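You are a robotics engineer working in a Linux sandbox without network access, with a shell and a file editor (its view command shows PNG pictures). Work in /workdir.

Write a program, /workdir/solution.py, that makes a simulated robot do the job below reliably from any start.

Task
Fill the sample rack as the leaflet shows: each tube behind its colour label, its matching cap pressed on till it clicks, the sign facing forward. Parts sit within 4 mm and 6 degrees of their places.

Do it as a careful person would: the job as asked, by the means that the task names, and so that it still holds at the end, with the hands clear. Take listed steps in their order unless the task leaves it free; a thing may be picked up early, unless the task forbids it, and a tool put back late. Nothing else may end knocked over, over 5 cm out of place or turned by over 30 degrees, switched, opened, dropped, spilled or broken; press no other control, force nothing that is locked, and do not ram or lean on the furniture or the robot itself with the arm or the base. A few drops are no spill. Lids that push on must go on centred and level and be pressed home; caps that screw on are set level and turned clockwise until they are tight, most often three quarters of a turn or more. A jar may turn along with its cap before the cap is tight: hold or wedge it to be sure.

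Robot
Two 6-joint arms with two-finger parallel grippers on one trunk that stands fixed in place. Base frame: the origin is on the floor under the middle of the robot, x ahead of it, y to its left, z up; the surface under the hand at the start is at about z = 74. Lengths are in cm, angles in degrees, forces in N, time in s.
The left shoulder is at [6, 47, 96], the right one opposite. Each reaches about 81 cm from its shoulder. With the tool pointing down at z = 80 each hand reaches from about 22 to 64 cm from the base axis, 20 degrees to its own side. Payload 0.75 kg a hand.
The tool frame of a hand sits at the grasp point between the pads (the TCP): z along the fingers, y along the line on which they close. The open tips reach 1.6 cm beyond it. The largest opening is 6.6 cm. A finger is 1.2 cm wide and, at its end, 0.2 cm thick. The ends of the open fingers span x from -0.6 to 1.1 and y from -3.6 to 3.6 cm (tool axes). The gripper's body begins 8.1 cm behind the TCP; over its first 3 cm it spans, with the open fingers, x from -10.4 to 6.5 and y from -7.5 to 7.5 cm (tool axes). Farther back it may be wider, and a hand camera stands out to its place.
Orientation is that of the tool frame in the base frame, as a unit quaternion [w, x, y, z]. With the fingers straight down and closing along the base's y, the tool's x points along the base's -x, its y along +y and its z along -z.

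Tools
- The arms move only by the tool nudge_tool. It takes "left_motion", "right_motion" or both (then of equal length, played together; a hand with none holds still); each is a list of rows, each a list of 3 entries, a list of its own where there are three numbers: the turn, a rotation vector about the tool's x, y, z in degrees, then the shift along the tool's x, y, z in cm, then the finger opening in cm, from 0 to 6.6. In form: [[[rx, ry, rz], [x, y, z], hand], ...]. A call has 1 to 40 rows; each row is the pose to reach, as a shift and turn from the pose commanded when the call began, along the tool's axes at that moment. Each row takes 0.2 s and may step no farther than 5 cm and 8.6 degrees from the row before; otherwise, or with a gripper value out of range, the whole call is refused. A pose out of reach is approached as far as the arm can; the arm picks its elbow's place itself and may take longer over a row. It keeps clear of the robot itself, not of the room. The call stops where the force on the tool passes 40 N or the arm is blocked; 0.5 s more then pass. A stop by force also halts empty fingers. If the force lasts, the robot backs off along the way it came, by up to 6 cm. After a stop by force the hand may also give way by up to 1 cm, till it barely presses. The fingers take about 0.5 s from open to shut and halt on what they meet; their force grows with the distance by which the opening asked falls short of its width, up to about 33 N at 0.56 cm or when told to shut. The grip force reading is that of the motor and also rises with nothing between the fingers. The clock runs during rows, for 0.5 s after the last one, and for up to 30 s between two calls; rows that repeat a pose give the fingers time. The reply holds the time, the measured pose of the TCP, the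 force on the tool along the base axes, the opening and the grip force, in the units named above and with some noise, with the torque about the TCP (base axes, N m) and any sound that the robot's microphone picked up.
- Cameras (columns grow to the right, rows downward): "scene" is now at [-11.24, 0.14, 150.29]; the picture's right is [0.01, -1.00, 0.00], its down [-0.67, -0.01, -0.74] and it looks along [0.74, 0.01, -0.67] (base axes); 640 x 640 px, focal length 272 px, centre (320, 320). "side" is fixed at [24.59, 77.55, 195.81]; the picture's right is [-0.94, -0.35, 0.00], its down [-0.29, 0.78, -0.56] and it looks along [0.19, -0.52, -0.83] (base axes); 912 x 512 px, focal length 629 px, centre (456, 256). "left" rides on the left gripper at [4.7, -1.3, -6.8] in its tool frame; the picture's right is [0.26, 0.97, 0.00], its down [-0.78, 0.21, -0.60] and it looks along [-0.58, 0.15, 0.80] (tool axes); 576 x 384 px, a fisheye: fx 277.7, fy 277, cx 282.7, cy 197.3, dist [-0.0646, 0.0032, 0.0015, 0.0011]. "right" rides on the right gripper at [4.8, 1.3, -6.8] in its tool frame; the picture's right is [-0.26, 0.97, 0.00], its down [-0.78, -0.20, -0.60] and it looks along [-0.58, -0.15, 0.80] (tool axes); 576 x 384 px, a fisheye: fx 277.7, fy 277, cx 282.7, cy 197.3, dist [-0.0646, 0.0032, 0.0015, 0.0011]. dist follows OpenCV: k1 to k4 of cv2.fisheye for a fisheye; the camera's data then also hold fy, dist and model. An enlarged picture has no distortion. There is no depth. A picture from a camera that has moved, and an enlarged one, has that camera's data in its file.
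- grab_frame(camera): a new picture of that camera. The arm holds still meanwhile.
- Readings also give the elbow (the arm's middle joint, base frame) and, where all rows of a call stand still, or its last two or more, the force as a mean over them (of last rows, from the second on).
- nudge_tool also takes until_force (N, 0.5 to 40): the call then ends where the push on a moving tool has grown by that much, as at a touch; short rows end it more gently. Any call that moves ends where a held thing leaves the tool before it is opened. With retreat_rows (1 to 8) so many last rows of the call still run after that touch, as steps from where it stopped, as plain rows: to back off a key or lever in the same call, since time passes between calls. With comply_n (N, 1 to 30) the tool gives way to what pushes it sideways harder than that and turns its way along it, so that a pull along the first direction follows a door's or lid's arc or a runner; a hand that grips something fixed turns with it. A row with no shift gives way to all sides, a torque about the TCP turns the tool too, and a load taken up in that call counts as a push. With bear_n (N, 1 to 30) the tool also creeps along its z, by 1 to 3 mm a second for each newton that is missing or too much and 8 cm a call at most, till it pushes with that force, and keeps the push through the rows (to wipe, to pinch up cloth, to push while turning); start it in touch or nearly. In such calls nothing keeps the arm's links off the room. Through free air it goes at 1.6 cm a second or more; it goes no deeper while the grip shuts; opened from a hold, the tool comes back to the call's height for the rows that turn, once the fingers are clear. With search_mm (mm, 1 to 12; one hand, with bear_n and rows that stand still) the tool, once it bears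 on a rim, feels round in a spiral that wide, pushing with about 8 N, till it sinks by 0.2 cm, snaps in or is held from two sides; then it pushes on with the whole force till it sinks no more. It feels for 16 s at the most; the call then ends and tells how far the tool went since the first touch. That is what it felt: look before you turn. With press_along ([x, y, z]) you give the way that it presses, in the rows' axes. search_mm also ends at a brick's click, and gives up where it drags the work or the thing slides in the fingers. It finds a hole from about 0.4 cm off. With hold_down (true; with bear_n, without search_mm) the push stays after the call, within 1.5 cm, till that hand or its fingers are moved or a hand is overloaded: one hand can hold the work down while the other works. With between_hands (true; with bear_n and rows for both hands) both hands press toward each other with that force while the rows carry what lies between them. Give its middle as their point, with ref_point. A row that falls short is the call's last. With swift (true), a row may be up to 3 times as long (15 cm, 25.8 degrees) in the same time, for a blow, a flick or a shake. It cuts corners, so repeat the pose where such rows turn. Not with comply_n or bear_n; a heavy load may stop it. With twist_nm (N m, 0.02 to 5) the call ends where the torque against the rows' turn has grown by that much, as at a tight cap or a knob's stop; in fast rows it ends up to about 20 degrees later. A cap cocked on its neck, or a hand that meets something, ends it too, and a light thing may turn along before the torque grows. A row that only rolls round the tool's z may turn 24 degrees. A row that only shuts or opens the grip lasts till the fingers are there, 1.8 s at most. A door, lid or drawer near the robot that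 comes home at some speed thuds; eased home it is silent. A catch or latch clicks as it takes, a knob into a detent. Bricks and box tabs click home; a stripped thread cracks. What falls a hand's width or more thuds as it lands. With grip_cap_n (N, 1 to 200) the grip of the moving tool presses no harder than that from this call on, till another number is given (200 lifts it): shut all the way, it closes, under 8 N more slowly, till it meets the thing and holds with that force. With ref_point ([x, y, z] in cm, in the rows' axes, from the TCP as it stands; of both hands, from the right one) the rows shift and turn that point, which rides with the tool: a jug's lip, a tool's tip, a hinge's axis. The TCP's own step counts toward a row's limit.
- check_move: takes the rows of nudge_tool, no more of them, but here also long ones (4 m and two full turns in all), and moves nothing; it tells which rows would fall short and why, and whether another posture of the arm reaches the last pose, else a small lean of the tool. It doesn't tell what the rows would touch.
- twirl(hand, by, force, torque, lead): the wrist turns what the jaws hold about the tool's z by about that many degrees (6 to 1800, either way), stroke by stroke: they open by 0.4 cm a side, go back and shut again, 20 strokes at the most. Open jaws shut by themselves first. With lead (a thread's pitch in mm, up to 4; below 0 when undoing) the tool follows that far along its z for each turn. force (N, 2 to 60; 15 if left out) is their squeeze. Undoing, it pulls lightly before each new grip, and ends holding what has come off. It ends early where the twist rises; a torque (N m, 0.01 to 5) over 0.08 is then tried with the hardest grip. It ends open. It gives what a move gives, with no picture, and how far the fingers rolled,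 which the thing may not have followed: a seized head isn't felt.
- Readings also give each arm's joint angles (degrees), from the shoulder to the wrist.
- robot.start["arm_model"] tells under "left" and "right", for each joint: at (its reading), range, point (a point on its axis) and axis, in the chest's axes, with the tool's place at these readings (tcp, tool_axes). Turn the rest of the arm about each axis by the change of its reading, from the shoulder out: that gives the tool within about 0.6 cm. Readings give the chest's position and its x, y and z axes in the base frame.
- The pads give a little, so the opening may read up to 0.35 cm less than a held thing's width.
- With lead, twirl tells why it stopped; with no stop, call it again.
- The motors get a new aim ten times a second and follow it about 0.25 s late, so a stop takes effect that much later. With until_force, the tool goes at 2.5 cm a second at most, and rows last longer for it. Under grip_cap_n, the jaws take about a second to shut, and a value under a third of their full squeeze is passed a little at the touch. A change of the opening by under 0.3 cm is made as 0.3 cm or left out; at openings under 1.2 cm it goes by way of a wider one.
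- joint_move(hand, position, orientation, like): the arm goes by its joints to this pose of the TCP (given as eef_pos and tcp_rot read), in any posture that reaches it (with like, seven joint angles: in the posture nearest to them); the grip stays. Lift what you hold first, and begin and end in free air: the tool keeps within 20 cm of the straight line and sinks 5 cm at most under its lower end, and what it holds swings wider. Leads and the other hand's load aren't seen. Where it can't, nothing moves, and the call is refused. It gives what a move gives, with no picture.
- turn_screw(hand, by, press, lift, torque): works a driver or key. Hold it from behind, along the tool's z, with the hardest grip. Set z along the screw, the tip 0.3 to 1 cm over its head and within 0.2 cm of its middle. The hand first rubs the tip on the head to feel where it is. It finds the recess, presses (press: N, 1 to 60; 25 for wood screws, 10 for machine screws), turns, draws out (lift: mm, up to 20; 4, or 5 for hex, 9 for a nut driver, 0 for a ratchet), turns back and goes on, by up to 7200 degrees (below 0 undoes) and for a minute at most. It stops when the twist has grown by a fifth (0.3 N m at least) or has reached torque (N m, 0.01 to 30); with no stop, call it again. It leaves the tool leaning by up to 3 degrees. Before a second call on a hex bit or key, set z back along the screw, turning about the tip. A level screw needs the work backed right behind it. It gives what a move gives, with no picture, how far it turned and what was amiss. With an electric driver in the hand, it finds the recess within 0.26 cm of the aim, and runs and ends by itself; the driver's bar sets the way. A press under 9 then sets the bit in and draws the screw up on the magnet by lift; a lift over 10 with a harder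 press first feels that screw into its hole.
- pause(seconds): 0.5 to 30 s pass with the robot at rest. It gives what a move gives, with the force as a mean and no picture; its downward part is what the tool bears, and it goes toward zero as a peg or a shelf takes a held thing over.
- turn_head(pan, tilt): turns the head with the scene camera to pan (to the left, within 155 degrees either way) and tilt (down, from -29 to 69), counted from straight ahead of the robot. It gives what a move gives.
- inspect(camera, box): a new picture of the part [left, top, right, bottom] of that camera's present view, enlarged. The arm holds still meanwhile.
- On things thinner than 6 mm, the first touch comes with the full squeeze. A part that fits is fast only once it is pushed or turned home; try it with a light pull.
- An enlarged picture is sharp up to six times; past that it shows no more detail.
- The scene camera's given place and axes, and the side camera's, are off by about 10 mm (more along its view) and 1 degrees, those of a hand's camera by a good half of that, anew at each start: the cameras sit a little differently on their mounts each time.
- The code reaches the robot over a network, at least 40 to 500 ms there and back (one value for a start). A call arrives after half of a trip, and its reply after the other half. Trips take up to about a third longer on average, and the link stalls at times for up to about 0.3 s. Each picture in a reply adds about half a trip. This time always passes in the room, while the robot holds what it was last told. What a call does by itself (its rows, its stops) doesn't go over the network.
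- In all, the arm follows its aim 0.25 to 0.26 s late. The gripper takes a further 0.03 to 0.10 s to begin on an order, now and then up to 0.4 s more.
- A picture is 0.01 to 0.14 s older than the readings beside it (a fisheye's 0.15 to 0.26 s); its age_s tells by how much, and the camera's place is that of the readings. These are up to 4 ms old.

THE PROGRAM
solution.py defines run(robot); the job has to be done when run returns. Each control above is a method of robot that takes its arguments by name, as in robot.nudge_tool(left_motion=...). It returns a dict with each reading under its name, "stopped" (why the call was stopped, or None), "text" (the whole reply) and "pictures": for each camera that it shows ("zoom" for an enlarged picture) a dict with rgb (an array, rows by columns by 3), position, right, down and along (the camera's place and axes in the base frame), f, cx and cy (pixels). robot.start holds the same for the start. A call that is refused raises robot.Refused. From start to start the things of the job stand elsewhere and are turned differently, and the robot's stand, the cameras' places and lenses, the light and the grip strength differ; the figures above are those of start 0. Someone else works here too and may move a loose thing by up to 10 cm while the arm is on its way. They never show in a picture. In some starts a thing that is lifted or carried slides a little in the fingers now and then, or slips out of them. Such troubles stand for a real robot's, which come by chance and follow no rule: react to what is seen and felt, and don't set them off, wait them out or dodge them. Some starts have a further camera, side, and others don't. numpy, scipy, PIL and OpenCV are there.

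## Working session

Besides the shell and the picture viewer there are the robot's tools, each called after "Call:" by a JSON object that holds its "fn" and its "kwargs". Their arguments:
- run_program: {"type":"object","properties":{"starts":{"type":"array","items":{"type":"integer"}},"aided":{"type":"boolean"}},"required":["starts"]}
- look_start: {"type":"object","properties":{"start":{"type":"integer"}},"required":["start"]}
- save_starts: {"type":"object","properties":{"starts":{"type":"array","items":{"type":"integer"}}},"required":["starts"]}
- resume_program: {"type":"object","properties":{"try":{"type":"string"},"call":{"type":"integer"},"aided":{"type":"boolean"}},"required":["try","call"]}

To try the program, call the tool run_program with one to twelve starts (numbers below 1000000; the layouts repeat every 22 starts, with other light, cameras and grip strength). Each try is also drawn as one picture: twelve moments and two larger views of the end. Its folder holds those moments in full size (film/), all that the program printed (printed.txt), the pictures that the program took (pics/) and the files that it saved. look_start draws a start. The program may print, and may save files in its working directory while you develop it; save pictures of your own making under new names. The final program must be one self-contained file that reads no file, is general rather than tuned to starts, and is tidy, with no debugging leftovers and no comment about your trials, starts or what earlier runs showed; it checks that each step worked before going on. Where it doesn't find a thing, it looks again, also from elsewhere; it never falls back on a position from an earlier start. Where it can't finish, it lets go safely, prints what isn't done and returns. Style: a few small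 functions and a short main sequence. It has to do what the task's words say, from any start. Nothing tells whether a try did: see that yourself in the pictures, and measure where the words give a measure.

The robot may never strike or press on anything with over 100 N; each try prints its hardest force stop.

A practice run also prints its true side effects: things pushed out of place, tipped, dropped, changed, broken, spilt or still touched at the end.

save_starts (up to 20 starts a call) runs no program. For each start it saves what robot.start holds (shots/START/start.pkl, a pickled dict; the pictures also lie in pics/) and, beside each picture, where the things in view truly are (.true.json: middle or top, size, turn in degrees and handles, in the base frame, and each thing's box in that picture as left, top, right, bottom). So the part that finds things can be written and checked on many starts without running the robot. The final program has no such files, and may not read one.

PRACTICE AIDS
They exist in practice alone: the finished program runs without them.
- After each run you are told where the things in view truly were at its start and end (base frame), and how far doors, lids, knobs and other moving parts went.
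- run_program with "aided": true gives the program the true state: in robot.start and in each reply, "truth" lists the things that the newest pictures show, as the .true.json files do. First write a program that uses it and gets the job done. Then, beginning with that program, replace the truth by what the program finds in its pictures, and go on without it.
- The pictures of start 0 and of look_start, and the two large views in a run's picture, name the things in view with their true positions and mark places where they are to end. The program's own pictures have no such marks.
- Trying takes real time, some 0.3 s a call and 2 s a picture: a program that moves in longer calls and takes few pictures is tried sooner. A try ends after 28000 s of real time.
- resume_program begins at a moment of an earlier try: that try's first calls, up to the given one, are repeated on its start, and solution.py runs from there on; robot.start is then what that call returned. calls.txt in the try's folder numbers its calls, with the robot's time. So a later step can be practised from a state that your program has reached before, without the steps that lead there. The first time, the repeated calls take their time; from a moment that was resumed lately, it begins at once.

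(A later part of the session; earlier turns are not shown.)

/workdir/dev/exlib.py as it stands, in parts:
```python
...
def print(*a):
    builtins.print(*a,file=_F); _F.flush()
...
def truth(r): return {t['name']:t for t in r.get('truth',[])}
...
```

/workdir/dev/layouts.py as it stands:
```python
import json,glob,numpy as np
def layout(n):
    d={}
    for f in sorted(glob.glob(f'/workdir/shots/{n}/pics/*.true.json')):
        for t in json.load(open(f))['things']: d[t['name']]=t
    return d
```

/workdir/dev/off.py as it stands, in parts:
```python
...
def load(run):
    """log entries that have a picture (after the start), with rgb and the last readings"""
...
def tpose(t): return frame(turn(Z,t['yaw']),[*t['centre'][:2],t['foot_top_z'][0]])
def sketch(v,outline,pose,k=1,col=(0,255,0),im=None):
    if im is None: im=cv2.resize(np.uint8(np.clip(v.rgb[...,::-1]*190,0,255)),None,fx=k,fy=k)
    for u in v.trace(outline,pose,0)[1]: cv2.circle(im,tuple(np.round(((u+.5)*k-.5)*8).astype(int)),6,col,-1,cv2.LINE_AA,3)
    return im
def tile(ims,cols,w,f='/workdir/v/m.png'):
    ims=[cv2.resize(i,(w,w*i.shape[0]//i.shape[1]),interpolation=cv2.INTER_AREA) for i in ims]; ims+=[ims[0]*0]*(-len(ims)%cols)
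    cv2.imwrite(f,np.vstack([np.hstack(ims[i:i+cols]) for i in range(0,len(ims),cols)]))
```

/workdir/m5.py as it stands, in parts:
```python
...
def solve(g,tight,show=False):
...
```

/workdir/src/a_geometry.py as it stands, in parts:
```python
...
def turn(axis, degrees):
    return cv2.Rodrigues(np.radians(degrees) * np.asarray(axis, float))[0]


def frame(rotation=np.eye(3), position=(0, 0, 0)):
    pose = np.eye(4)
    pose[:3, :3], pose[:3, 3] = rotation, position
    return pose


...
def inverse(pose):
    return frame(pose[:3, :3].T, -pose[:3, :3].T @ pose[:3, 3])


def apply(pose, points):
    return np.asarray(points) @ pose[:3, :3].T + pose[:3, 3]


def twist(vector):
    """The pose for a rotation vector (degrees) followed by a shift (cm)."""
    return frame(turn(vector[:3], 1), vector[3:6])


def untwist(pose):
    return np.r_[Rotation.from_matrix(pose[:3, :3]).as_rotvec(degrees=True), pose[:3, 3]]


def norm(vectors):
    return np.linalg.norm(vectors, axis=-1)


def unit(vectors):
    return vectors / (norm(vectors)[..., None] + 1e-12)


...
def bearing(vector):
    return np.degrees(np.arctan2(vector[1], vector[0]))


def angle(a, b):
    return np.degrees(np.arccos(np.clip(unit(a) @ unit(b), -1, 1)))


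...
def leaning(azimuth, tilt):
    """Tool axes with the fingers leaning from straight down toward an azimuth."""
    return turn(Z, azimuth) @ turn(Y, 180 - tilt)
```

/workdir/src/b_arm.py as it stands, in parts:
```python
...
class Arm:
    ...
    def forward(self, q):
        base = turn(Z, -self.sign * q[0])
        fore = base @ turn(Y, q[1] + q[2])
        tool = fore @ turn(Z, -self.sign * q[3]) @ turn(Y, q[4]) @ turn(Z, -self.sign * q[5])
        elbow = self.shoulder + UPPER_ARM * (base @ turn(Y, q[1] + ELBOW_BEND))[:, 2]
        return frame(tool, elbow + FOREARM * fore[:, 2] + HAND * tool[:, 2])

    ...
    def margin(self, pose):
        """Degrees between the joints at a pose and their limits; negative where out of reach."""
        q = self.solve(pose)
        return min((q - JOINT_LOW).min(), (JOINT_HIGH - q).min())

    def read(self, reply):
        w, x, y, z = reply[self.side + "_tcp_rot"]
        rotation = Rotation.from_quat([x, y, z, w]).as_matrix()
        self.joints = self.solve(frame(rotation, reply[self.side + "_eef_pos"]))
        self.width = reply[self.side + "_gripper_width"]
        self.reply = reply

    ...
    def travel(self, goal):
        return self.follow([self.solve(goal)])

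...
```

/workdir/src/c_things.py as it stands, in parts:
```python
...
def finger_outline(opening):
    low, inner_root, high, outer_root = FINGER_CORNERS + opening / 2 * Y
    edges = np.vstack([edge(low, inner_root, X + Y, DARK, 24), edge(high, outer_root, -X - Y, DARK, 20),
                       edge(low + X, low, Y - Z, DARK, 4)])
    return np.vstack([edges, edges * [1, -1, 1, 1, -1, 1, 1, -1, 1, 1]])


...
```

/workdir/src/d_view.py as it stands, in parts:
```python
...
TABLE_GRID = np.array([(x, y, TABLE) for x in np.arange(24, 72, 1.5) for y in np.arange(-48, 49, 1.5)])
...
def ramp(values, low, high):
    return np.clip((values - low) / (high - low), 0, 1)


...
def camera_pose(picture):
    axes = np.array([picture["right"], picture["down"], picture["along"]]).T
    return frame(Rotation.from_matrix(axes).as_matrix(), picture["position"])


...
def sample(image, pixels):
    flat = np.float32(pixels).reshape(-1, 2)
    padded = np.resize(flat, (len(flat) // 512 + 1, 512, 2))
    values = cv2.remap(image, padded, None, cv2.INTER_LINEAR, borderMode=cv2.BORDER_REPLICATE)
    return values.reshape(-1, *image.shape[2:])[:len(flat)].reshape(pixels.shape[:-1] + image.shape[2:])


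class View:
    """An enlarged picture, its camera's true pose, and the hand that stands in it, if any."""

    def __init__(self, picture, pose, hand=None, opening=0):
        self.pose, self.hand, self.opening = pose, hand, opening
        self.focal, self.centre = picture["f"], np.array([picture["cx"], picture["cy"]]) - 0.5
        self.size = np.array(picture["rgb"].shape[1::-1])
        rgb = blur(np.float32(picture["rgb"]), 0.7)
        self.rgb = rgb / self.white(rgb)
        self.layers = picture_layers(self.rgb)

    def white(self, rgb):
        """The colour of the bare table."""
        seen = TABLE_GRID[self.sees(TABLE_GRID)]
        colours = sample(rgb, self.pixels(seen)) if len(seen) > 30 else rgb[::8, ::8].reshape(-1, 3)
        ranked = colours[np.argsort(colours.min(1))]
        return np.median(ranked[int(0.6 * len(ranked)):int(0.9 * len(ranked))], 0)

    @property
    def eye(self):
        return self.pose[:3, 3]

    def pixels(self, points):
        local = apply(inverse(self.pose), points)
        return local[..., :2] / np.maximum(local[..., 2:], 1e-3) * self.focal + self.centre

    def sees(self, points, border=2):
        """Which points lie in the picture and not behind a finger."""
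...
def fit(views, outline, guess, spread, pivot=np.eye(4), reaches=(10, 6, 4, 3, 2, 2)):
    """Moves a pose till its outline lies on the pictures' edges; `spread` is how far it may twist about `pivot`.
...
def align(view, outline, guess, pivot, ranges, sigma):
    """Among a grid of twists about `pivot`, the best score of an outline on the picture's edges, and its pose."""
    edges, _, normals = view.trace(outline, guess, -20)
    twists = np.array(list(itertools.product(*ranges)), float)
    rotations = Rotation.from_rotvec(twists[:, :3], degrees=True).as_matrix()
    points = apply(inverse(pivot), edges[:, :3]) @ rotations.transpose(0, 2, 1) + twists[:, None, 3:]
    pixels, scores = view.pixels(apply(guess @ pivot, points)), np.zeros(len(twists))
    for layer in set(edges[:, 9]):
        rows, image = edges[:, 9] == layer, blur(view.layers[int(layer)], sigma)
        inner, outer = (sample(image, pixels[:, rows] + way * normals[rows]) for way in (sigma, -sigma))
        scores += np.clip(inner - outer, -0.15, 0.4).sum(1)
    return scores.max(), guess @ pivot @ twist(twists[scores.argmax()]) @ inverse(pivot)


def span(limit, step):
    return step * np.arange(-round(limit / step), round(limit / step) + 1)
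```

```bash
cd /workdir && python3 - <<'EOF'
s=open('src/d_view.py').read()
s=s.replace('''    def __init__(self, picture, pose, hand=None, opening=0):''','''    def __init__(self, picture, pose, white=None, hand=None, opening=0):''')
s=s.replace('''        self.rgb = rgb / self.white(rgb)
''','''        self.white = self.table_colour(rgb) if white is None else white
        self.rgb = rgb / self.white
''')
s=s.replace('''    def white(self, rgb):
        """The colour of the bare table."""
        seen = TABLE_GRID[self.sees(TABLE_GRID)]
        colours = sample(rgb, self.pixels(seen)) if len(seen) > 30 else rgb[::8, ::8].reshape(-1, 3)
        ranked = colours[np.argsort(colours.min(1))]
        return np.median(ranked[int(0.6 * len(ranked)):int(0.9 * len(ranked))], 0)
''','''    def table_colour(self, rgb):
        colours = sample(rgb, self.pixels(TABLE_GRID[self.sees(TABLE_GRID)]))
        ranked = colours[np.argsort(colours.min(1))]
        return np.median(ranked[int(0.5 * len(ranked)):int(0.85 * len(ranked))], 0)
''')
s=s.replace('''    return scores.max(), guess @ pivot @ twist(twists[scores.argmax()]) @ inverse(pivot)''','''    return scores.max(), guess @ pivot @ twist(twists[scores.argmax()]) @ inverse(pivot)''')
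s=s.replace('''    twists = np.array(list(itertools.product(*ranges)), float)
''','''    twists = np.stack(np.meshgrid(*ranges), -1).reshape(-1, 6).astype(float)
''')
open('src/d_view.py','w').write(s)
EOF
cat > src/e_cameras.py <<'EOF'


# ---------------------------------------------------------------- cameras and their calibration

WIDE, CLOSE, FINGERS = [90, 0, 490, 240], [150, 20, 430, 300], [90, 40, 490, 380]
OFFSET_SPREAD = np.array([1.5, 0.3, 0.3, 3, 2, 2.5])
SIGHTING_NOISE = np.array([0.1, 0.1, 0.1, 0.05, 0.05, 0.05])


class Unfinished(Exception):
    """A step that could not be done."""


class Hand(Arm):
    """An arm with its camera."""

    def __init__(self, robot, side):
        super().__init__(robot, side)
        self.mount = self.nominal_mount = inverse(self.pose) @ camera_pose(robot.start["pictures"][side])
        self.white, self.sightings = None, []

    def look(self, box=WIDE):
        picture = self.robot.inspect(camera=self.side, box=box)["pictures"]["zoom"]
        self.joints = self.solve(camera_pose(picture) @ inverse(self.nominal_mount))
        view = View(picture, self.pose @ self.mount, self.white, self.pose, self.width)
        self.white = view.white
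        return view

    def find_mount(self):
        """Finds the camera's true place on the hand from the outline of the fingers."""
        for y, tilt in ((33, -20), (22, -12), (42, -5)):
            self.travel(frame(leaning(0, tilt), [30, self.sign * y, 100]))
            view = self.look(FINGERS)
            view.hand, edges = None, finger_outline(self.width)
            ranges = [0, 0, 0, span(1, 0.1), span(1.2, 0.1), span(2.1, 0.15)]
            guess = align(view, lambda eye: edges, self.pose, np.eye(4), ranges, 2)[1]
            tool, support, _ = fit([view], lambda eye: edges, guess, np.ones(6))
            if support > 0.85:
                self.mount = inverse(tool) @ view.pose
                return
        raise Unfinished(f"the {self.side} camera does not show the fingers clearly")

    def viewpoints(self, target, count):
        """Poses above the table that look at a target from postures as unlike as possible."""
        poses = []
        for x, y, z, aside in itertools.product((26, 34, 42, 50), (0, 12, 24, 36), (95, 104), (-25, 0, 25)):
            place = np.array([x, self.sign * y, z])
            sight = target - place
            pose = frame(leaning(bearing(sight), min(angle(sight, -Z) - 12, 42)) @ turn(Z, aside), place)
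            if self.margin(pose) > 5 and 20 < norm(sight) < 42 and abs(self.solve(pose)[3:]).max() < 100:
                poses.append(pose)
        joints, chosen = np.array([self.solve(pose) for pose in poses]), [0]
        while len(chosen) < count:
            chosen.append(norm((joints[:, None] - joints[chosen]) / joints.std(0)).min(1).argmax())
        return [poses[i] for i in sorted(chosen, key=lambda i: joints[i, 0])]

    def sight(self, rack, station):
        """Looks at the rack and notes its pose in the camera beside the joint readings."""
        view = self.look()
        ranges = [span(7, 0.7), span(7, 0.7), span(6, 1.5), 0, 0, 0]
        guess = align(view, rack_outline, rack, inverse(rack) @ view.pose, ranges, 1.5)[1]
        pose, support, information = fit([view], rack_outline, guess, [5, 5, 5, 3, 3, 3], reaches=(12, 8, 5, 3, 2, 2))
        if support > 0.7:
            scatter = np.linalg.cholesky(np.linalg.inv(information) + np.diag(SIGHTING_NOISE ** 2))
            self.sightings.append((station, self.joints, inverse(view.pose) @ pose, np.linalg.inv(scatter)))
        return view, self.joints


def calibrate(hands, stations):
    """Sets the joint offsets that make all sightings agree, and gives the rack's pose at each station."""
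    def racks(x):
        return [rack @ twist(np.r_[0, 0, change, 0]) for rack, change in zip(stations, x[12:].reshape(-1, 3))]

    def errors(x):
        poses, offsets = racks(x), x[:12].reshape(2, 6)
        return np.concatenate([(offsets / OFFSET_SPREAD).ravel(), x[12:] / 10] + [
            weight @ untwist(inverse(hand.forward(joints + offset) @ hand.mount @ seen) @ poses[station])
            for hand, offset in zip(hands, offsets) for station, joints, seen, weight in hand.sightings])

    best = least_squares(errors, np.zeros(12 + 3 * len(stations)), loss="soft_l1", ftol=1e-5).x
    hands[0].offset, hands[1].offset = best[:12].reshape(2, 6)
    return racks(best)


class Head:
    """The scene camera."""

    def __init__(self, robot):
        self.robot, self.correction, self.white = robot, np.eye(4), None
        robot.turn_head(pan=0, tilt=48)
        self.whole = robot.grab_frame(camera="scene")["pictures"]["scene"]

    def look(self, target, radius):
        local = apply(inverse(self.correction @ camera_pose(self.whole)), target)
        middle = local[:2] / local[2] * self.whole["f"] + [self.whole["cx"], self.whole["cy"]]
        half = radius / local[2] * self.whole["f"]
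        box = np.clip(np.r_[middle - half, middle + half], 0, len(self.whole["rgb"])).astype(int).tolist()
        picture = self.robot.inspect(camera="scene", box=box)["pictures"]["zoom"]
        view = View(picture, self.correction @ camera_pose(picture), self.white)
        self.white = view.white
        return view

    def adjust(self, view, seen, rack):
        """Corrects the camera's pose from a view that shows the rack near `seen`, while it truly stands at `rack`."""
        seen = fit([view], rack_outline, seen, [1, 1, 1, 1, 1, 1.5], inverse(seen) @ view.pose)[0]
        self.correction = rack @ inverse(seen) @ self.correction
EOF
cat > src/f_find.py <<'EOF'


# ---------------------------------------------------------------- finding things

ON_TABLE = [0, 0, 10, 3, 3, 0]


def search_table(view, outline, centre, extent, yaws):
    """The pose on the table, around a centre, at which an outline is best found, and the share found."""
    scale = view.focal / norm(view.eye - centre)
    ranges = [0, 0, 0, span(extent[0], 1.2), span(extent[1], 1.2), 0]
    found = [align(view, outline, frame(turn(Z, yaw), centre), frame(turn(Z, -yaw)), ranges, 0.6 * scale)
             for yaw in yaws]
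    reaches = (int(1.5 * scale), int(scale), 5, 3, 2, 2)
    fits = [fit([view], outline, pose, [0.7, 0.7, 10, 3, 3, 0], reaches=reaches)[:2]
            for _, pose in sorted(found, key=lambda pair: -pair[0])[:3]]
    pose, support = max(fits, key=lambda pair: pair[1])
    return frame(turn(Z, bearing(pose[:3, 0])), pose[:3, 3]), support


def probes(view, part, middles, axis):
    """Pixels inside and just outside a part's silhouette, were it at each of these places; -9 where unseen."""
    rays = unit(middles - view.eye)
    aside = unit(np.cross(axis, rays))
    upward, end = np.cross(rays, aside), part.radius * abs(rays @ axis)[:, None]
    inside = [(0.4 * i * part.radius, j, 0) for i in (-1, 1) for j in (-0.8, -0.4, 0, 0.4, 0.8)]
    outside = [(i * (part.radius + 0.7), j, 0) for i in (-1, 1) for j in (-0.5, 0, 0.5)] + [(0, -1, -0.7), (0, 1, 0.7)]
    points = np.array([middles + i * aside + j * part.height / 2 * axis + (j * end + beyond) * upward
                       for i, j, beyond in inside + outside])
    return np.where(view.sees(points)[..., None], view.pixels(points), -9)


def blot(view, image, points):
    """Blanks what some points span in a view."""
    if apply(inverse(view.pose), points)[:, 2].min() > 1:
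        cv2.fillConvexPoly(image, cv2.convexHull(np.int32(view.pixels(points).clip(-5000, 5000))), 0)


def corners(block):
    return np.array(list(itertools.product(*np.transpose(block))))


def evidence(view, part, pixels, others):
    """How well the probes show the part's colour inside only; `others` are point sets that hide or mimic it."""
    colour = ramp(view.layers[part.layer], 0.25, 0.65)
    for points in others:
        blot(view, colour, points)
    seen, shown = pixels[..., 0] > 0, sample(colour, pixels)
    inside = ((shown[:10] - sample(view.layers[BARE], pixels[:10])) * seen[:10]).mean(0)
    return inside - 1.5 * (shown[10:] * seen[10:]).mean(0)
EOF
cat > m11.py <<'EOF'
exec(open('dev/off.py').read())
ims=[]
for run in sorted(glob.glob('runs/019_*')):
    log,P=load(run); truth=P[-1]['truth']; K=tpose(truth['sample rack']); t=time.time()
    v=View(P[3]['pic'],camera_pose(P[3]['pic']))
    T,s=search_table(v,rack_outline,np.array([52,0,74]),(18,22),range(0,360,8)); t1=time.time()-t
    print(run[-7:],'rack',round(s,2),untwist(inverse(K)@T)[2:5],round(t1,1),end=' ')
    seen=fit([v],rack_outline,T,[1,1,1,1,1,1.5],inverse(T)@v.pose)[0]; fix=K@inverse(seen)
    v=View(P[1]['pic'],fix@camera_pose(P[1]['pic']),v.white); S=tpose(truth['header sign']); t=time.time()
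    T,s=search_table(v,sign_outline,np.array([66,28,74.5]),(18,24),range(-160,-19,8)); t1=time.time()-t
    print('sign',round(s,2),untwist(inverse(S)@T)[2:5],round(t1,1))
    c=v.pixels(S[:3,3]+5*Z).astype(int); ims.append(sketch(v,sign_outline,S,2)[max(2*c[1]-160,0):,max(2*c[0]-200,0):][:320,:400])
tile(ims[:8],4,400)
EOF
python3 m11.py
```

```text
_start0 rack 0.74 [ 1.51 -0.97  2.98] 2.8 sign 0.57 [-0.49  0.18  0.94] 0.2
_start1 rack 0.96 [0.22 0.44 1.95] 2.8 sign 0.58 [-0.78 -0.02 -0.24] 0.2
start10 rack 0.85 [0.71 1.63 0.67] 2.7 sign 0.57 [-1.32  0.04  0.09] 0.2
start13 rack 0.85 [-1.93 -0.63  0.73] 2.7 sign 0.57 [-0.17 -0.09 -0.15] 0.2
start16 rack 0.94 [ 0.46 -1.27  1.93] 2.8 sign 0.5 [-1.3  -0.06  0.25] 0.2
start17 rack 0.5 [-0.96  0.87  3.89] 2.6 sign 0.57 [ 0.17 -0.19 -0.03] 0.2
start20 rack 1.0 [-0.54 -0.82  1.03] 2.6 sign 0.57 [-0.19 -0.09  0.48] 0.2
_start4 rack 1.0 [ 0.15 -0.58  1.03] 2.6 sign 0.57 [-0.34  0.18 -0.25] 0.2
_start5 rack 0.62 [1.35 0.42 0.89] 2.5 sign 0.57 [ 0.5  -0.03 -0.09] 0.2
_start9 rack 0.58 [-0.76 -1.19  2.03] 2.7 sign 0.57 [-0.48 -0.18 -0.08] 0.2
```

```bash
cd /workdir && wc -l src/*.py dev/*.py && cat src/a_geometry.py src/b_arm.py
```

```text
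   76 src/a_geometry.py
  141 src/b_arm.py
   99 src/c_things.py
  149 src/d_view.py
  106 src/e_cameras.py
   50 src/f_find.py
   48 dev/dbg.py
   29 dev/e1.py
   47 dev/e10.py
   32 dev/e11.py
   28 dev/e2.py
   28 dev/e3.py
   35 dev/e4.py
   20 dev/e5.py
   11 dev/e6.py
   36 dev/e7.py
   45 dev/e8.py
   30 dev/e9.py
   61 dev/exlib.py
   23 dev/kin.py
    6 dev/layouts.py
   27 dev/off.py
  104 dev/vis0.py
 1231 total
import itertools

import cv2
import numpy as np
from scipy.optimize import least_squares
from scipy.spatial.transform import Rotation

X, Y, Z = np.eye(3)


# ---------------------------------------------------------------- frames

def turn(axis, degrees):
    return cv2.Rodrigues(np.radians(degrees) * np.asarray(axis, float))[0]


def frame(rotation=np.eye(3), position=(0, 0, 0)):
    pose = np.eye(4)
    pose[:3, :3], pose[:3, 3] = rotation, position
    return pose


def shift(vector):
    return frame(position=vector)


def inverse(pose):
    return frame(pose[:3, :3].T, -pose[:3, :3].T @ pose[:3, 3])


def apply(pose, points):
    return np.asarray(points) @ pose[:3, :3].T + pose[:3, 3]


def twist(vector):
    """The pose for a rotation vector (degrees) followed by a shift (cm)."""
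    return frame(turn(vector[:3], 1), vector[3:6])


def untwist(pose):
    return np.r_[Rotation.from_matrix(pose[:3, :3]).as_rotvec(degrees=True), pose[:3, 3]]


def norm(vectors):
    return np.linalg.norm(vectors, axis=-1)


def unit(vectors):
    return vectors / (norm(vectors)[..., None] + 1e-12)


def wrap(degrees):
    return (degrees + 180) % 360 - 180


def bearing(vector):
    return np.degrees(np.arctan2(vector[1], vector[0]))


def angle(a, b):
    return np.degrees(np.arccos(np.clip(unit(a) @ unit(b), -1, 1)))


def swing(a, b):
    """The shortest rotation that takes direction a to direction b."""
    return turn(unit(np.cross(a, b)), angle(a, b))


def between(start, end, share):
    step = untwist(inverse(start) @ end)
    return start @ twist(step * share)


def leaning(azimuth, tilt):
    """Tool axes with the fingers leaning from straight down toward an azimuth."""
    return turn(Z, azimuth) @ turn(Y, 180 - tilt)


# ---------------------------------------------------------------- arms

UPPER_ARM, FOREARM, HAND, ELBOW_BEND = 30.594, 30.0, 19.97, 11.31
JOINT_LOW = np.array([-170, -98, 20, -165, 10, -168])
JOINT_HIGH = np.array([170, 68.5, 165, 165, 120, 168])
JOINT_PLAY = np.array([[-0.1, -0.6, -0.7, -0.1, -0.3, -0.1], [0.1, 0.55, -0.1, 0.1, 0.1, 0.1]])
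SHOULDER_LOAD = np.outer([-0.044, -0.016], [0, 1, 0, 0, 0, 0])


class Arm:
    """One arm. Poses are true ones: the joint readings plus the calibrated offsets."""

    def __init__(self, robot, side):
        self.robot, self.side = robot, side
        self.sign = 1 if side == "left" else -1
        self.shoulder = np.array([6, 47.0 * self.sign, 96])
        self.offset = np.zeros(6)
        self.play = JOINT_PLAY.copy()
        self.read(robot.start)
        self.aim, self.opening = self.joints.copy(), 6.6

    def forward(self, q):
        base = turn(Z, -self.sign * q[0])
        fore = base @ turn(Y, q[1] + q[2])
        tool = fore @ turn(Z, -self.sign * q[3]) @ turn(Y, q[4]) @ turn(Z, -self.sign * q[5])
        elbow = self.shoulder + UPPER_ARM * (base @ turn(Y, q[1] + ELBOW_BEND))[:, 2]
        return frame(tool, elbow + FOREARM * fore[:, 2] + HAND * tool[:, 2])

    def solve(self, pose):
        """Joint angles for a pose, with the elbow up and the wrist bent down."""
        wrist = pose[:3, 3] - HAND * pose[:3, 2] - self.shoulder
        span, azimuth = norm(wrist), bearing(wrist)
        cosines = [(UPPER_ARM ** 2 + span ** 2 - FOREARM ** 2) / (2 * UPPER_ARM * span),
                   (span ** 2 - UPPER_ARM ** 2 - FOREARM ** 2) / (2 * UPPER_ARM * FOREARM)]
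        lift, bend = np.degrees(np.arccos(np.clip(cosines, -1, 1)))
        upper = angle(wrist, Z) - lift
        rest = (turn(Z, azimuth) @ turn(Y, upper + bend)).T @ pose[:3, :3]
        return np.array([-self.sign * azimuth, upper - ELBOW_BEND, bend + ELBOW_BEND,
                         -self.sign * bearing(rest[:, 2]), angle(rest[:, 2], Z),
                         -self.sign * bearing(rest[2] * [-1, 1, 0])])

    def margin(self, pose):
        """Degrees between the joints at a pose and their limits; negative where out of reach."""
        q = self.solve(pose)
        return min((q - JOINT_LOW).min(), (JOINT_HIGH - q).min())

    def read(self, reply):
        w, x, y, z = reply[self.side + "_tcp_rot"]
        rotation = Rotation.from_quat([x, y, z, w]).as_matrix()
        self.joints = self.solve(frame(rotation, reply[self.side + "_eef_pos"]))
        self.width = reply[self.side + "_gripper_width"]
        self.reply = reply

    @property
    def pose(self):
        return self.forward(self.joints + self.offset)

    def slack(self, q):
        """How far the command lies from each joint as it creeps down (row 0) or up (row 1)."""
        reach = UPPER_ARM * np.sin(np.radians(q[1] + ELBOW_BEND)) + FOREARM * np.sin(np.radians(q[1] + q[2]))
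        return self.play + reach * SHOULDER_LOAD

    def lead(self, path):
        """Joint commands along a path of true angles, and the way each joint turns last."""
        aims, last, way = [], self.joints, np.zeros(6)
        for q in np.array(path) - self.offset:
            way = np.where(abs(q - last) > 0.08, np.sign(q - last), way)
            ahead = np.choose(way > 0, self.slack(q))
            aims += [np.where(way == 0, self.aim, angles + ahead) for angles in ([q] if aims else [last, q])]
            last = np.where(abs(q - last) > 0.08, q, last)
        return aims, way

    def follow(self, path, free=True):
        """Follows a path of true joint angles; in free air it also learns the joints' play."""
        aims, way = self.lead(path)
        self.send(aims + aims[-1:])
        if free and not self.reply["stopped"]:
            surplus = self.aim - self.joints - self.slack(self.joints)
            self.play += 0.5 * np.clip(surplus, -1, 1) * [way < 0, way > 0]
            self.play += np.maximum(self.play[0] - self.play[1], 0) * [way > 0, way < 0] * [[-1], [1]]
        return self.reply

    def rows(self, aims):
        origin = inverse(self.forward(self.aim))
        steps = [untwist(origin @ self.forward(q)) for q in aims]
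        return [[step[:3].tolist(), step[3:].tolist(), float(self.opening)] for step in steps]

    def send(self, aims, **options):
        """Plays joint commands, cut into rows and calls of allowed length."""
        fine = []
        for start, end in zip([self.aim] + list(aims), aims):
            for count in itertools.count(1):
                piece = np.linspace(start, end, count + 1)
                poses = [self.forward(q) for q in piece]
                steps = np.array([untwist(inverse(a) @ b) for a, b in zip(poses, poses[1:])])
                if norm(steps[:, :3]).max() < 7.5 and norm(steps[:, 3:]).max() < 4.5:
                    break
            fine += list(piece[1:])
        for first in range(0, len(fine), 40):
            part = fine[first:first + 40]
            self.read(self.robot.nudge_tool(**{self.side + "_motion": self.rows(part)}, **options))
            self.aim = part[-1]
            if self.reply["stopped"]:
                self.aim = self.joints.copy()
                break
        return self.reply

    def line(self, goal, step=3.0):
        start = self.pose
        change = untwist(inverse(start) @ goal)
        count = int(max(norm(change[:3]) / 2, norm(change[3:])) / step) + 1
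        return [self.solve(between(start, goal, (i + 1) / count)) for i in range(count)]

    def move(self, goal, step=3.0, free=True):
        return self.follow(self.line(goal, step), free)

    def travel(self, goal):
        return self.follow([self.solve(goal)])

    def anchor(self):
        """Makes the commanded pose known again by commanding the present one outright."""
        self.aim = self.joints + self.slack(self.joints).mean(0)
        pose = self.forward(self.aim)
        x, y, z, w = Rotation.from_matrix(pose[:3, :3]).as_quat()
        self.read(self.robot.joint_move(hand=self.side, position=pose[:3, 3].tolist(),
                                        orientation=[w, x, y, z], like=np.insert(self.aim, 2, 0).tolist()))

    def settle(self, goal, point=(0, 0, 0), within=0.12, tries=5):
        """Brings a point that rides with the tool to where it lies at the goal pose."""
        for _ in range(tries):
            miss = apply(goal, point) - apply(self.pose, point)
            if norm(miss * [1, 1, 0.4]) < within and angle(goal[:3, 2], self.pose[:3, 2]) < 0.8:
                return True
            self.move(goal)
        return False

    def grip(self, opening, **options):
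        self.opening = opening
        return self.send([self.aim] * 3, **options)
```

```bash
cd /workdir && cat src/c_things.py src/d_view.py
```

```text
# ---------------------------------------------------------------- the things and their outlines

TABLE = 74.0
COLOURS = ["green", "pink", "orange", "purple", "black", "red", "blue", "yellow"]
WOOD, DARK, LIGHT, BARE = len(COLOURS) + np.arange(4)

# The rack's frame: x to the right, y to the back, z up from the table. Back row first.
RACK_PROFILE = np.array([(0, -7.3, 0), (0, -7.3, 3.6), (0, -1.3, 3.6), (0, -1.3, 6.8),
                         (0, 5.4, 6.8), (0, 5.4, 11.8), (0, 7.3, 11.8), (0, 7.3, 0)])
RACK_BLOCKS = np.array([[(-15, y, 0), (15, 7.3, z)] for _, y, z in RACK_PROFILE[1:6:2]])
HOLES = np.array([(x + 6.5 * i, y, z) for x, y, z in ((-8.125, 1.9, 6.8), (-11.375, -4.5, 3.6)) for i in range(4)])
LABELS = np.array([(x, -1.3, 5.4) if z > 5 else (x, -7.3, 2.2) for x, _, z in HOLES])
HOLE_RADIUS, HOLE_DEPTH = 1.39, 2.6
FINGER_CORNERS = np.array([(-0.08, 0, 1.5), (-1.68, 0.45, -3), (0.89, 0.19, 1.51), (1.52, 1.49, -1.5)])
SLOT, SLOT_HALF, SLOT_DEPTH = np.array([0, 6.35, 11.8]), np.array([10.15, 0.35, 0]), 1.8


def edge(start, end, inward, layer, count=None):
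    """Rows of a point, its edge's direction, the way inward, and the picture layer that is high there."""
    start, end = np.array(start, float), np.array(end, float)
    count = count or int(norm(end - start) / 0.6) + 1
    points = start + np.outer((np.arange(count) + 0.5) / count, end - start)
    return np.c_[points, np.tile(np.r_[unit(end - start), unit(np.array(inward)), layer], (count, 1))]


def arc(centre, radius, layer, first=0, last=360, count=28):
    angles = np.radians(first + (np.arange(count) + 0.5) / count * (last - first))
    outward = np.c_[np.cos(angles), np.sin(angles), 0 * angles]
    return np.c_[centre + radius * outward, np.cross(Z, outward), -outward, np.full(count, layer)]


def rectangle(centre, across, up, layer):
    return np.vstack([edge(centre + a - b, centre + a + b, -a, layer)
                      for a, b in ((across, up), (-across, up), (up, across), (-up, across))])


def crosses(blocks, starts, ends):
    """Which straight lines pass through any of these boxes."""
    limits = (blocks[:, :, None] + [[[0.03]], [[-0.03]]] - starts) / (ends - starts + 1e-9)
    return (limits.min(1).max(2).clip(0) < limits.max(1).min(2).clip(None, 1)).any(0)


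def rack_outline(eye):
    faces, rims, marks = [-Y, Z, -Y, Z, -Y, Z, Y], [], []
    for i, (start, end) in enumerate(zip(RACK_PROFILE, RACK_PROFILE[1:])):
        sides = [(start + 15 * side, end + 15 * side, side) for side in (X, -X)]
        for a, b, other in sides + [(end - 15 * X, end + 15 * X, faces[(i + 1) % 7])] * (i in (0, 2, 4, 5)):
            if (eye - a) @ faces[i] * ((eye - a) @ other) < 0:
                rims.append(edge(a, b, -faces[i] - other, WOOD))
    rims = np.vstack(rims)
    outside = rims[:, :3] - 0.15 * rims[:, 6:9]
    rims = rims[~crosses(RACK_BLOCKS, outside, 2 * outside - eye)]
    for hole, label in zip(HOLES, LABELS):
        marks += [arc(hole, HOLE_RADIUS, DARK)] * int(angle(eye - hole, Z) < 78)
        marks += [rectangle(label, 1.83 * X, 1.2 * Z, LIGHT)] * int(angle(eye - label, -Y) < 78)
    edges = np.vstack([rims, rectangle(SLOT, SLOT_HALF * X, SLOT_HALF * Y, DARK)] + marks)
    return edges[~crosses(RACK_BLOCKS, edges[:, :3], eye)]


def finger_outline(opening):
    low, inner_root, high, outer_root = FINGER_CORNERS + opening / 2 * Y
    edges = np.vstack([edge(low, inner_root, X + Y, DARK, 24), edge(high, outer_root, -X - Y, DARK, 20),
                       edge(low + X, low, Y - Z, DARK, 4)])
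    return np.vstack([edges, edges * [1, -1, 1, 1, -1, 1, 1, -1, 1, 1]])


def sign_outline(eye):
    return rectangle((SIGN_BAND[0] + SIGN_BAND[1]) / 2 * Z - 0.25 * Y, SIGN_BAND[2] * X, (SIGN_BAND[1] - SIGN_BAND[0]) / 2 * Z, COLOURS.index("blue"))


SIGN_BAND = [4.8, 9.5, 10]
SHAPES = {"tube": [(0.2, 9.2, 1.15)], "cap": [(0, 1.35, 1.6), (1.35, 1.9, 1.15)]}


class Part:
    """A tube or a cap. Its frame sits in the middle of its underside, z along its axis."""

    def __init__(self, colour, kind):
        self.colour, self.kind, self.name = colour, kind, f"{colour} {kind}"
        self.layer, self.pose = COLOURS.index(colour), None
        self.radius, self.height = (1.35, 9.5) if kind == "tube" else (1.6, 1.9)

    def outline(self, eye):
        """The silhouette of its coloured cylinders."""
        pieces = []
        for low, high, radius in SHAPES[self.kind]:
            pieces += [arc(z * Z, radius, self.layer) for z in (low, high)]
            aside = np.degrees(np.arccos(min(radius / (norm(eye[:2]) + 1e-6), 1)))
            for outward in (turn(Z, bearing(eye) + way * aside) @ X for way in (-1, 1)):
                pieces.append(edge(radius * outward + low * Z, radius * outward + high * Z, -outward, self.layer))
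        edges = np.vstack(pieces)
        rays = edges[:, :3] - eye
        nearest, free = -rays[:, :2] @ eye[:2] / (norm(rays[:, :2]) ** 2 + 1e-9), True
        for low, high, radius in SHAPES[self.kind]:
            shares = np.sort((np.array([[low], [high]]) - eye[2]) / (rays[:, 2] + 1e-9), 0)
            free &= norm(eye[:2] + np.clip(nearest, *shares)[:, None] * rays[:, :2]) > radius - 0.005
        return edges[free]


# ---------------------------------------------------------------- pictures

TABLE_GRID = np.array([(x, y, TABLE) for x in np.arange(24, 72, 1.5) for y in np.arange(-48, 49, 1.5)])
HUES = [(120, 25, 0.3), (-24, 14, 0.33), (16, 7, 0.6), (-92, 15, 0.32),
        (0, 1, 1), (0, 6.5, 0.5), (-134, 14, 0.42), (50, 10, 0.6)]
CONTRASTS = np.array([[0.2, -0.4, -1], [-0.5, -0.35, -0.15], [0, 0.4, 0.6]])


def ramp(values, low, high):
    return np.clip((values - low) / (high - low), 0, 1)


def picture_layers(rgb):
    """For a picture balanced on the table: each colour's share, three contrasts, and the bare table."""
    hue, saturation, value = cv2.split(cv2.cvtColor(rgb, cv2.COLOR_RGB2HSV))
    layers = [ramp(abs(wrap(hue - middle)), 1.4 * width, width) * ramp(saturation, 0, full)
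              for middle, width, full in HUES]
    layers[COLOURS.index("orange")] *= ramp(hue - 8 * value, 16, 13.5)
    layers[COLOURS.index("black")] = ramp(value, 0.75, 0.35) * ramp(saturation, 0.26, 0.16)
    contrasts = np.float32(rgb @ CONTRASTS.T) / (blur(rgb.mean(2), 3)[..., None] + 0.06)
    return layers + list(cv2.split(contrasts)) + [ramp(value, 0.55, 0.7) * ramp(saturation, 0.13, 0.08)]


def camera_pose(picture):
    axes = np.array([picture["right"], picture["down"], picture["along"]]).T
    return frame(Rotation.from_matrix(axes).as_matrix(), picture["position"])


def blur(image, sigma):
    return cv2.GaussianBlur(image, (0, 0), sigma)


def sample(image, pixels):
    flat = np.float32(pixels).reshape(-1, 2)
    padded = np.resize(flat, (len(flat) // 512 + 1, 512, 2))
    values = cv2.remap(image, padded, None, cv2.INTER_LINEAR, borderMode=cv2.BORDER_REPLICATE)
    return values.reshape(-1, *image.shape[2:])[:len(flat)].reshape(pixels.shape[:-1] + image.shape[2:])


class View:
    """An enlarged picture, its camera's true pose, and the hand that stands in it, if any."""

    def __init__(self, picture, pose, white=None, hand=None, opening=0):
        self.pose, self.hand, self.opening = pose, hand, opening
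        self.focal, self.centre = picture["f"], np.array([picture["cx"], picture["cy"]]) - 0.5
        self.size = np.array(picture["rgb"].shape[1::-1])
        rgb = blur(np.float32(picture["rgb"]), 0.7)
        self.white = self.table_colour(rgb) if white is None else white
        self.rgb = rgb / self.white
        self.layers = picture_layers(self.rgb)

    def table_colour(self, rgb):
        colours = sample(rgb, self.pixels(TABLE_GRID[self.sees(TABLE_GRID)]))
        ranked = colours[np.argsort(colours.min(1))]
        return np.median(ranked[int(0.5 * len(ranked)):int(0.85 * len(ranked))], 0)

    @property
    def eye(self):
        return self.pose[:3, 3]

    def pixels(self, points):
        local = apply(inverse(self.pose), points)
        return local[..., :2] / np.maximum(local[..., 2:], 1e-3) * self.focal + self.centre

    def sees(self, points, border=2):
        """Which points lie in the picture and not behind a finger."""
        pixels = self.pixels(points)
        seen = ((pixels > border) & (pixels < self.size - 1 - border)).all(-1)
        if self.hand is not None:
            eye = apply(inverse(self.hand), self.eye)
            ray = apply(inverse(self.hand), points) - eye
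            for x, tip in ((1.3, 1.0), (0.9, 1.9), (-0.4, 1.8), (-0.9, -0.5)):
                share = (x - eye[0]) / np.minimum(ray[..., 0], -1e-6)
                y, z = eye[1] + share * ray[..., 1], eye[2] + share * ray[..., 2]
                seen &= (share > 1) | (z > tip) | (abs(y) < self.opening / 2 - 0.15)
        return seen

    def trace(self, outline, pose, border):
        """The visible edges of an outline at a pose, with their pixels and inward normals."""
        edges = outline(apply(inverse(pose), self.eye))
        edges = edges[self.sees(apply(pose, edges[:, :3]), border)]
        pixels, ahead, inside = (self.pixels(apply(pose, edges[:, :3] + 0.01 * step))
                                 for step in (0, edges[:, 3:6], edges[:, 6:9]))
        normals = unit(ahead - pixels)[:, ::-1] * [-1, 1]
        return edges, pixels, normals * np.sign((normals * (inside - pixels)).sum(1))[:, None]

    def profiles(self, edges, pixels, normals, steps):
        """Each edge's layer along its normal."""
        spots = pixels[:, None] + steps[:, None] * normals[:, None]
        values = np.zeros(spots.shape[:2])
        for layer in set(edges[:, 9]):
            rows, image = edges[:, 9] == layer, self.layers[int(layer)]
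            values[rows] = np.mean([sample(image, spots[rows] + aside * normals[rows, None, ::-1] * [-1, 1])
                                    for aside in (-1, 0, 1)], 0)
        return values

    def match(self, outline, pose, pivot, reach):
        """For each edge point: how far off the picture's edge lies, how clear it is, and how a twist moves it."""
        edges, pixels, normals = self.trace(outline, pose, reach + 2)
        steps = np.arange(-reach - 1.5, reach + 1.6, 0.5)
        values = self.profiles(edges, pixels, normals, steps)
        rise, steps = values[:, 4:] - values[:, :-4], steps[2:-2]
        best = np.argmax(np.minimum(rise, 0.6 + 0.2 * rise) * (1 - 0.3 * (steps / reach) ** 2), 1)
        best = best.clip(1, len(steps) - 2)
        before, peak, after = (rise[np.arange(len(rise)), best + i] for i in (-1, 0, 1))
        offsets = steps[best] + np.clip((before - after) / np.minimum(before - 2 * peak + after, -1e-6), -1, 1) / 4
        points = apply(inverse(pivot) @ pose, edges[:, :3])
        slopes = [((self.pixels(apply(pivot @ twist(1e-3 * way), points)) - pixels) * normals).sum(1) * 1e3
                  for way in np.eye(6)]
        return np.c_[offsets, np.clip(peak / 0.3 - 0.3, 0, 1), np.transpose(slopes)]


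def fit(views, outline, guess, spread, pivot=np.eye(4), reaches=(10, 6, 4, 3, 2, 2)):
    """Moves a pose till its outline lies on the pictures' edges; `spread` is how far it may twist about `pivot`.

    Gives the pose, the share of the outline that was found, and the twist's information matrix.
    """
    prior, total = np.diag(1 / (np.array(spread, float) + 1e-4) ** 2), np.zeros(6)
    for reach in reaches:
        place = guess @ pivot @ twist(total)
        found = np.vstack([view.match(outline, place @ inverse(pivot), place, reach) for view in views])
        offsets, clear, slopes, step = found[:, 0], found[:, 1], found[:, 2:], np.zeros(6)
        for width in np.maximum(reach / np.arange(2, 7), 0.5):
            weights = clear / (1 + ((offsets - slopes @ step) / width) ** 2) ** 2
            information = slopes.T @ (slopes * weights[:, None])
            step = np.linalg.solve(information + prior, slopes.T @ (weights * offsets) - prior @ total)
        total = untwist(twist(total) @ twist(step))
    support = np.sum((clear > 0.3) & (abs(offsets - slopes @ step) < reach / 2)) / max(len(found), 20)
    return guess @ pivot @ twist(total) @ inverse(pivot), support, information


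def align(view, outline, guess, pivot, ranges, sigma):
    """Among a grid of twists about `pivot`, the best score of an outline on the picture's edges, and its pose."""
    edges, _, normals = view.trace(outline, guess, -20)
    twists = np.stack(np.meshgrid(*ranges), -1).reshape(-1, 6).astype(float)
    rotations = Rotation.from_rotvec(twists[:, :3], degrees=True).as_matrix()
    points = apply(inverse(pivot), edges[:, :3]) @ rotations.transpose(0, 2, 1) + twists[:, None, 3:]
    pixels, scores = view.pixels(apply(guess @ pivot, points)), np.zeros(len(twists))
    for layer in set(edges[:, 9]):
        rows, image = edges[:, 9] == layer, blur(view.layers[int(layer)], sigma)
        inner, outer = (sample(image, pixels[:, rows] + way * normals[rows]) for way in (sigma, -sigma))
        scores += np.clip(inner - outer, -0.15, 0.4).sum(1)
    return scores.max(), guess @ pivot @ twist(twists[scores.argmax()]) @ inverse(pivot)


def span(limit, step):
    return step * np.arange(-round(limit / step), round(limit / step) + 1)
```

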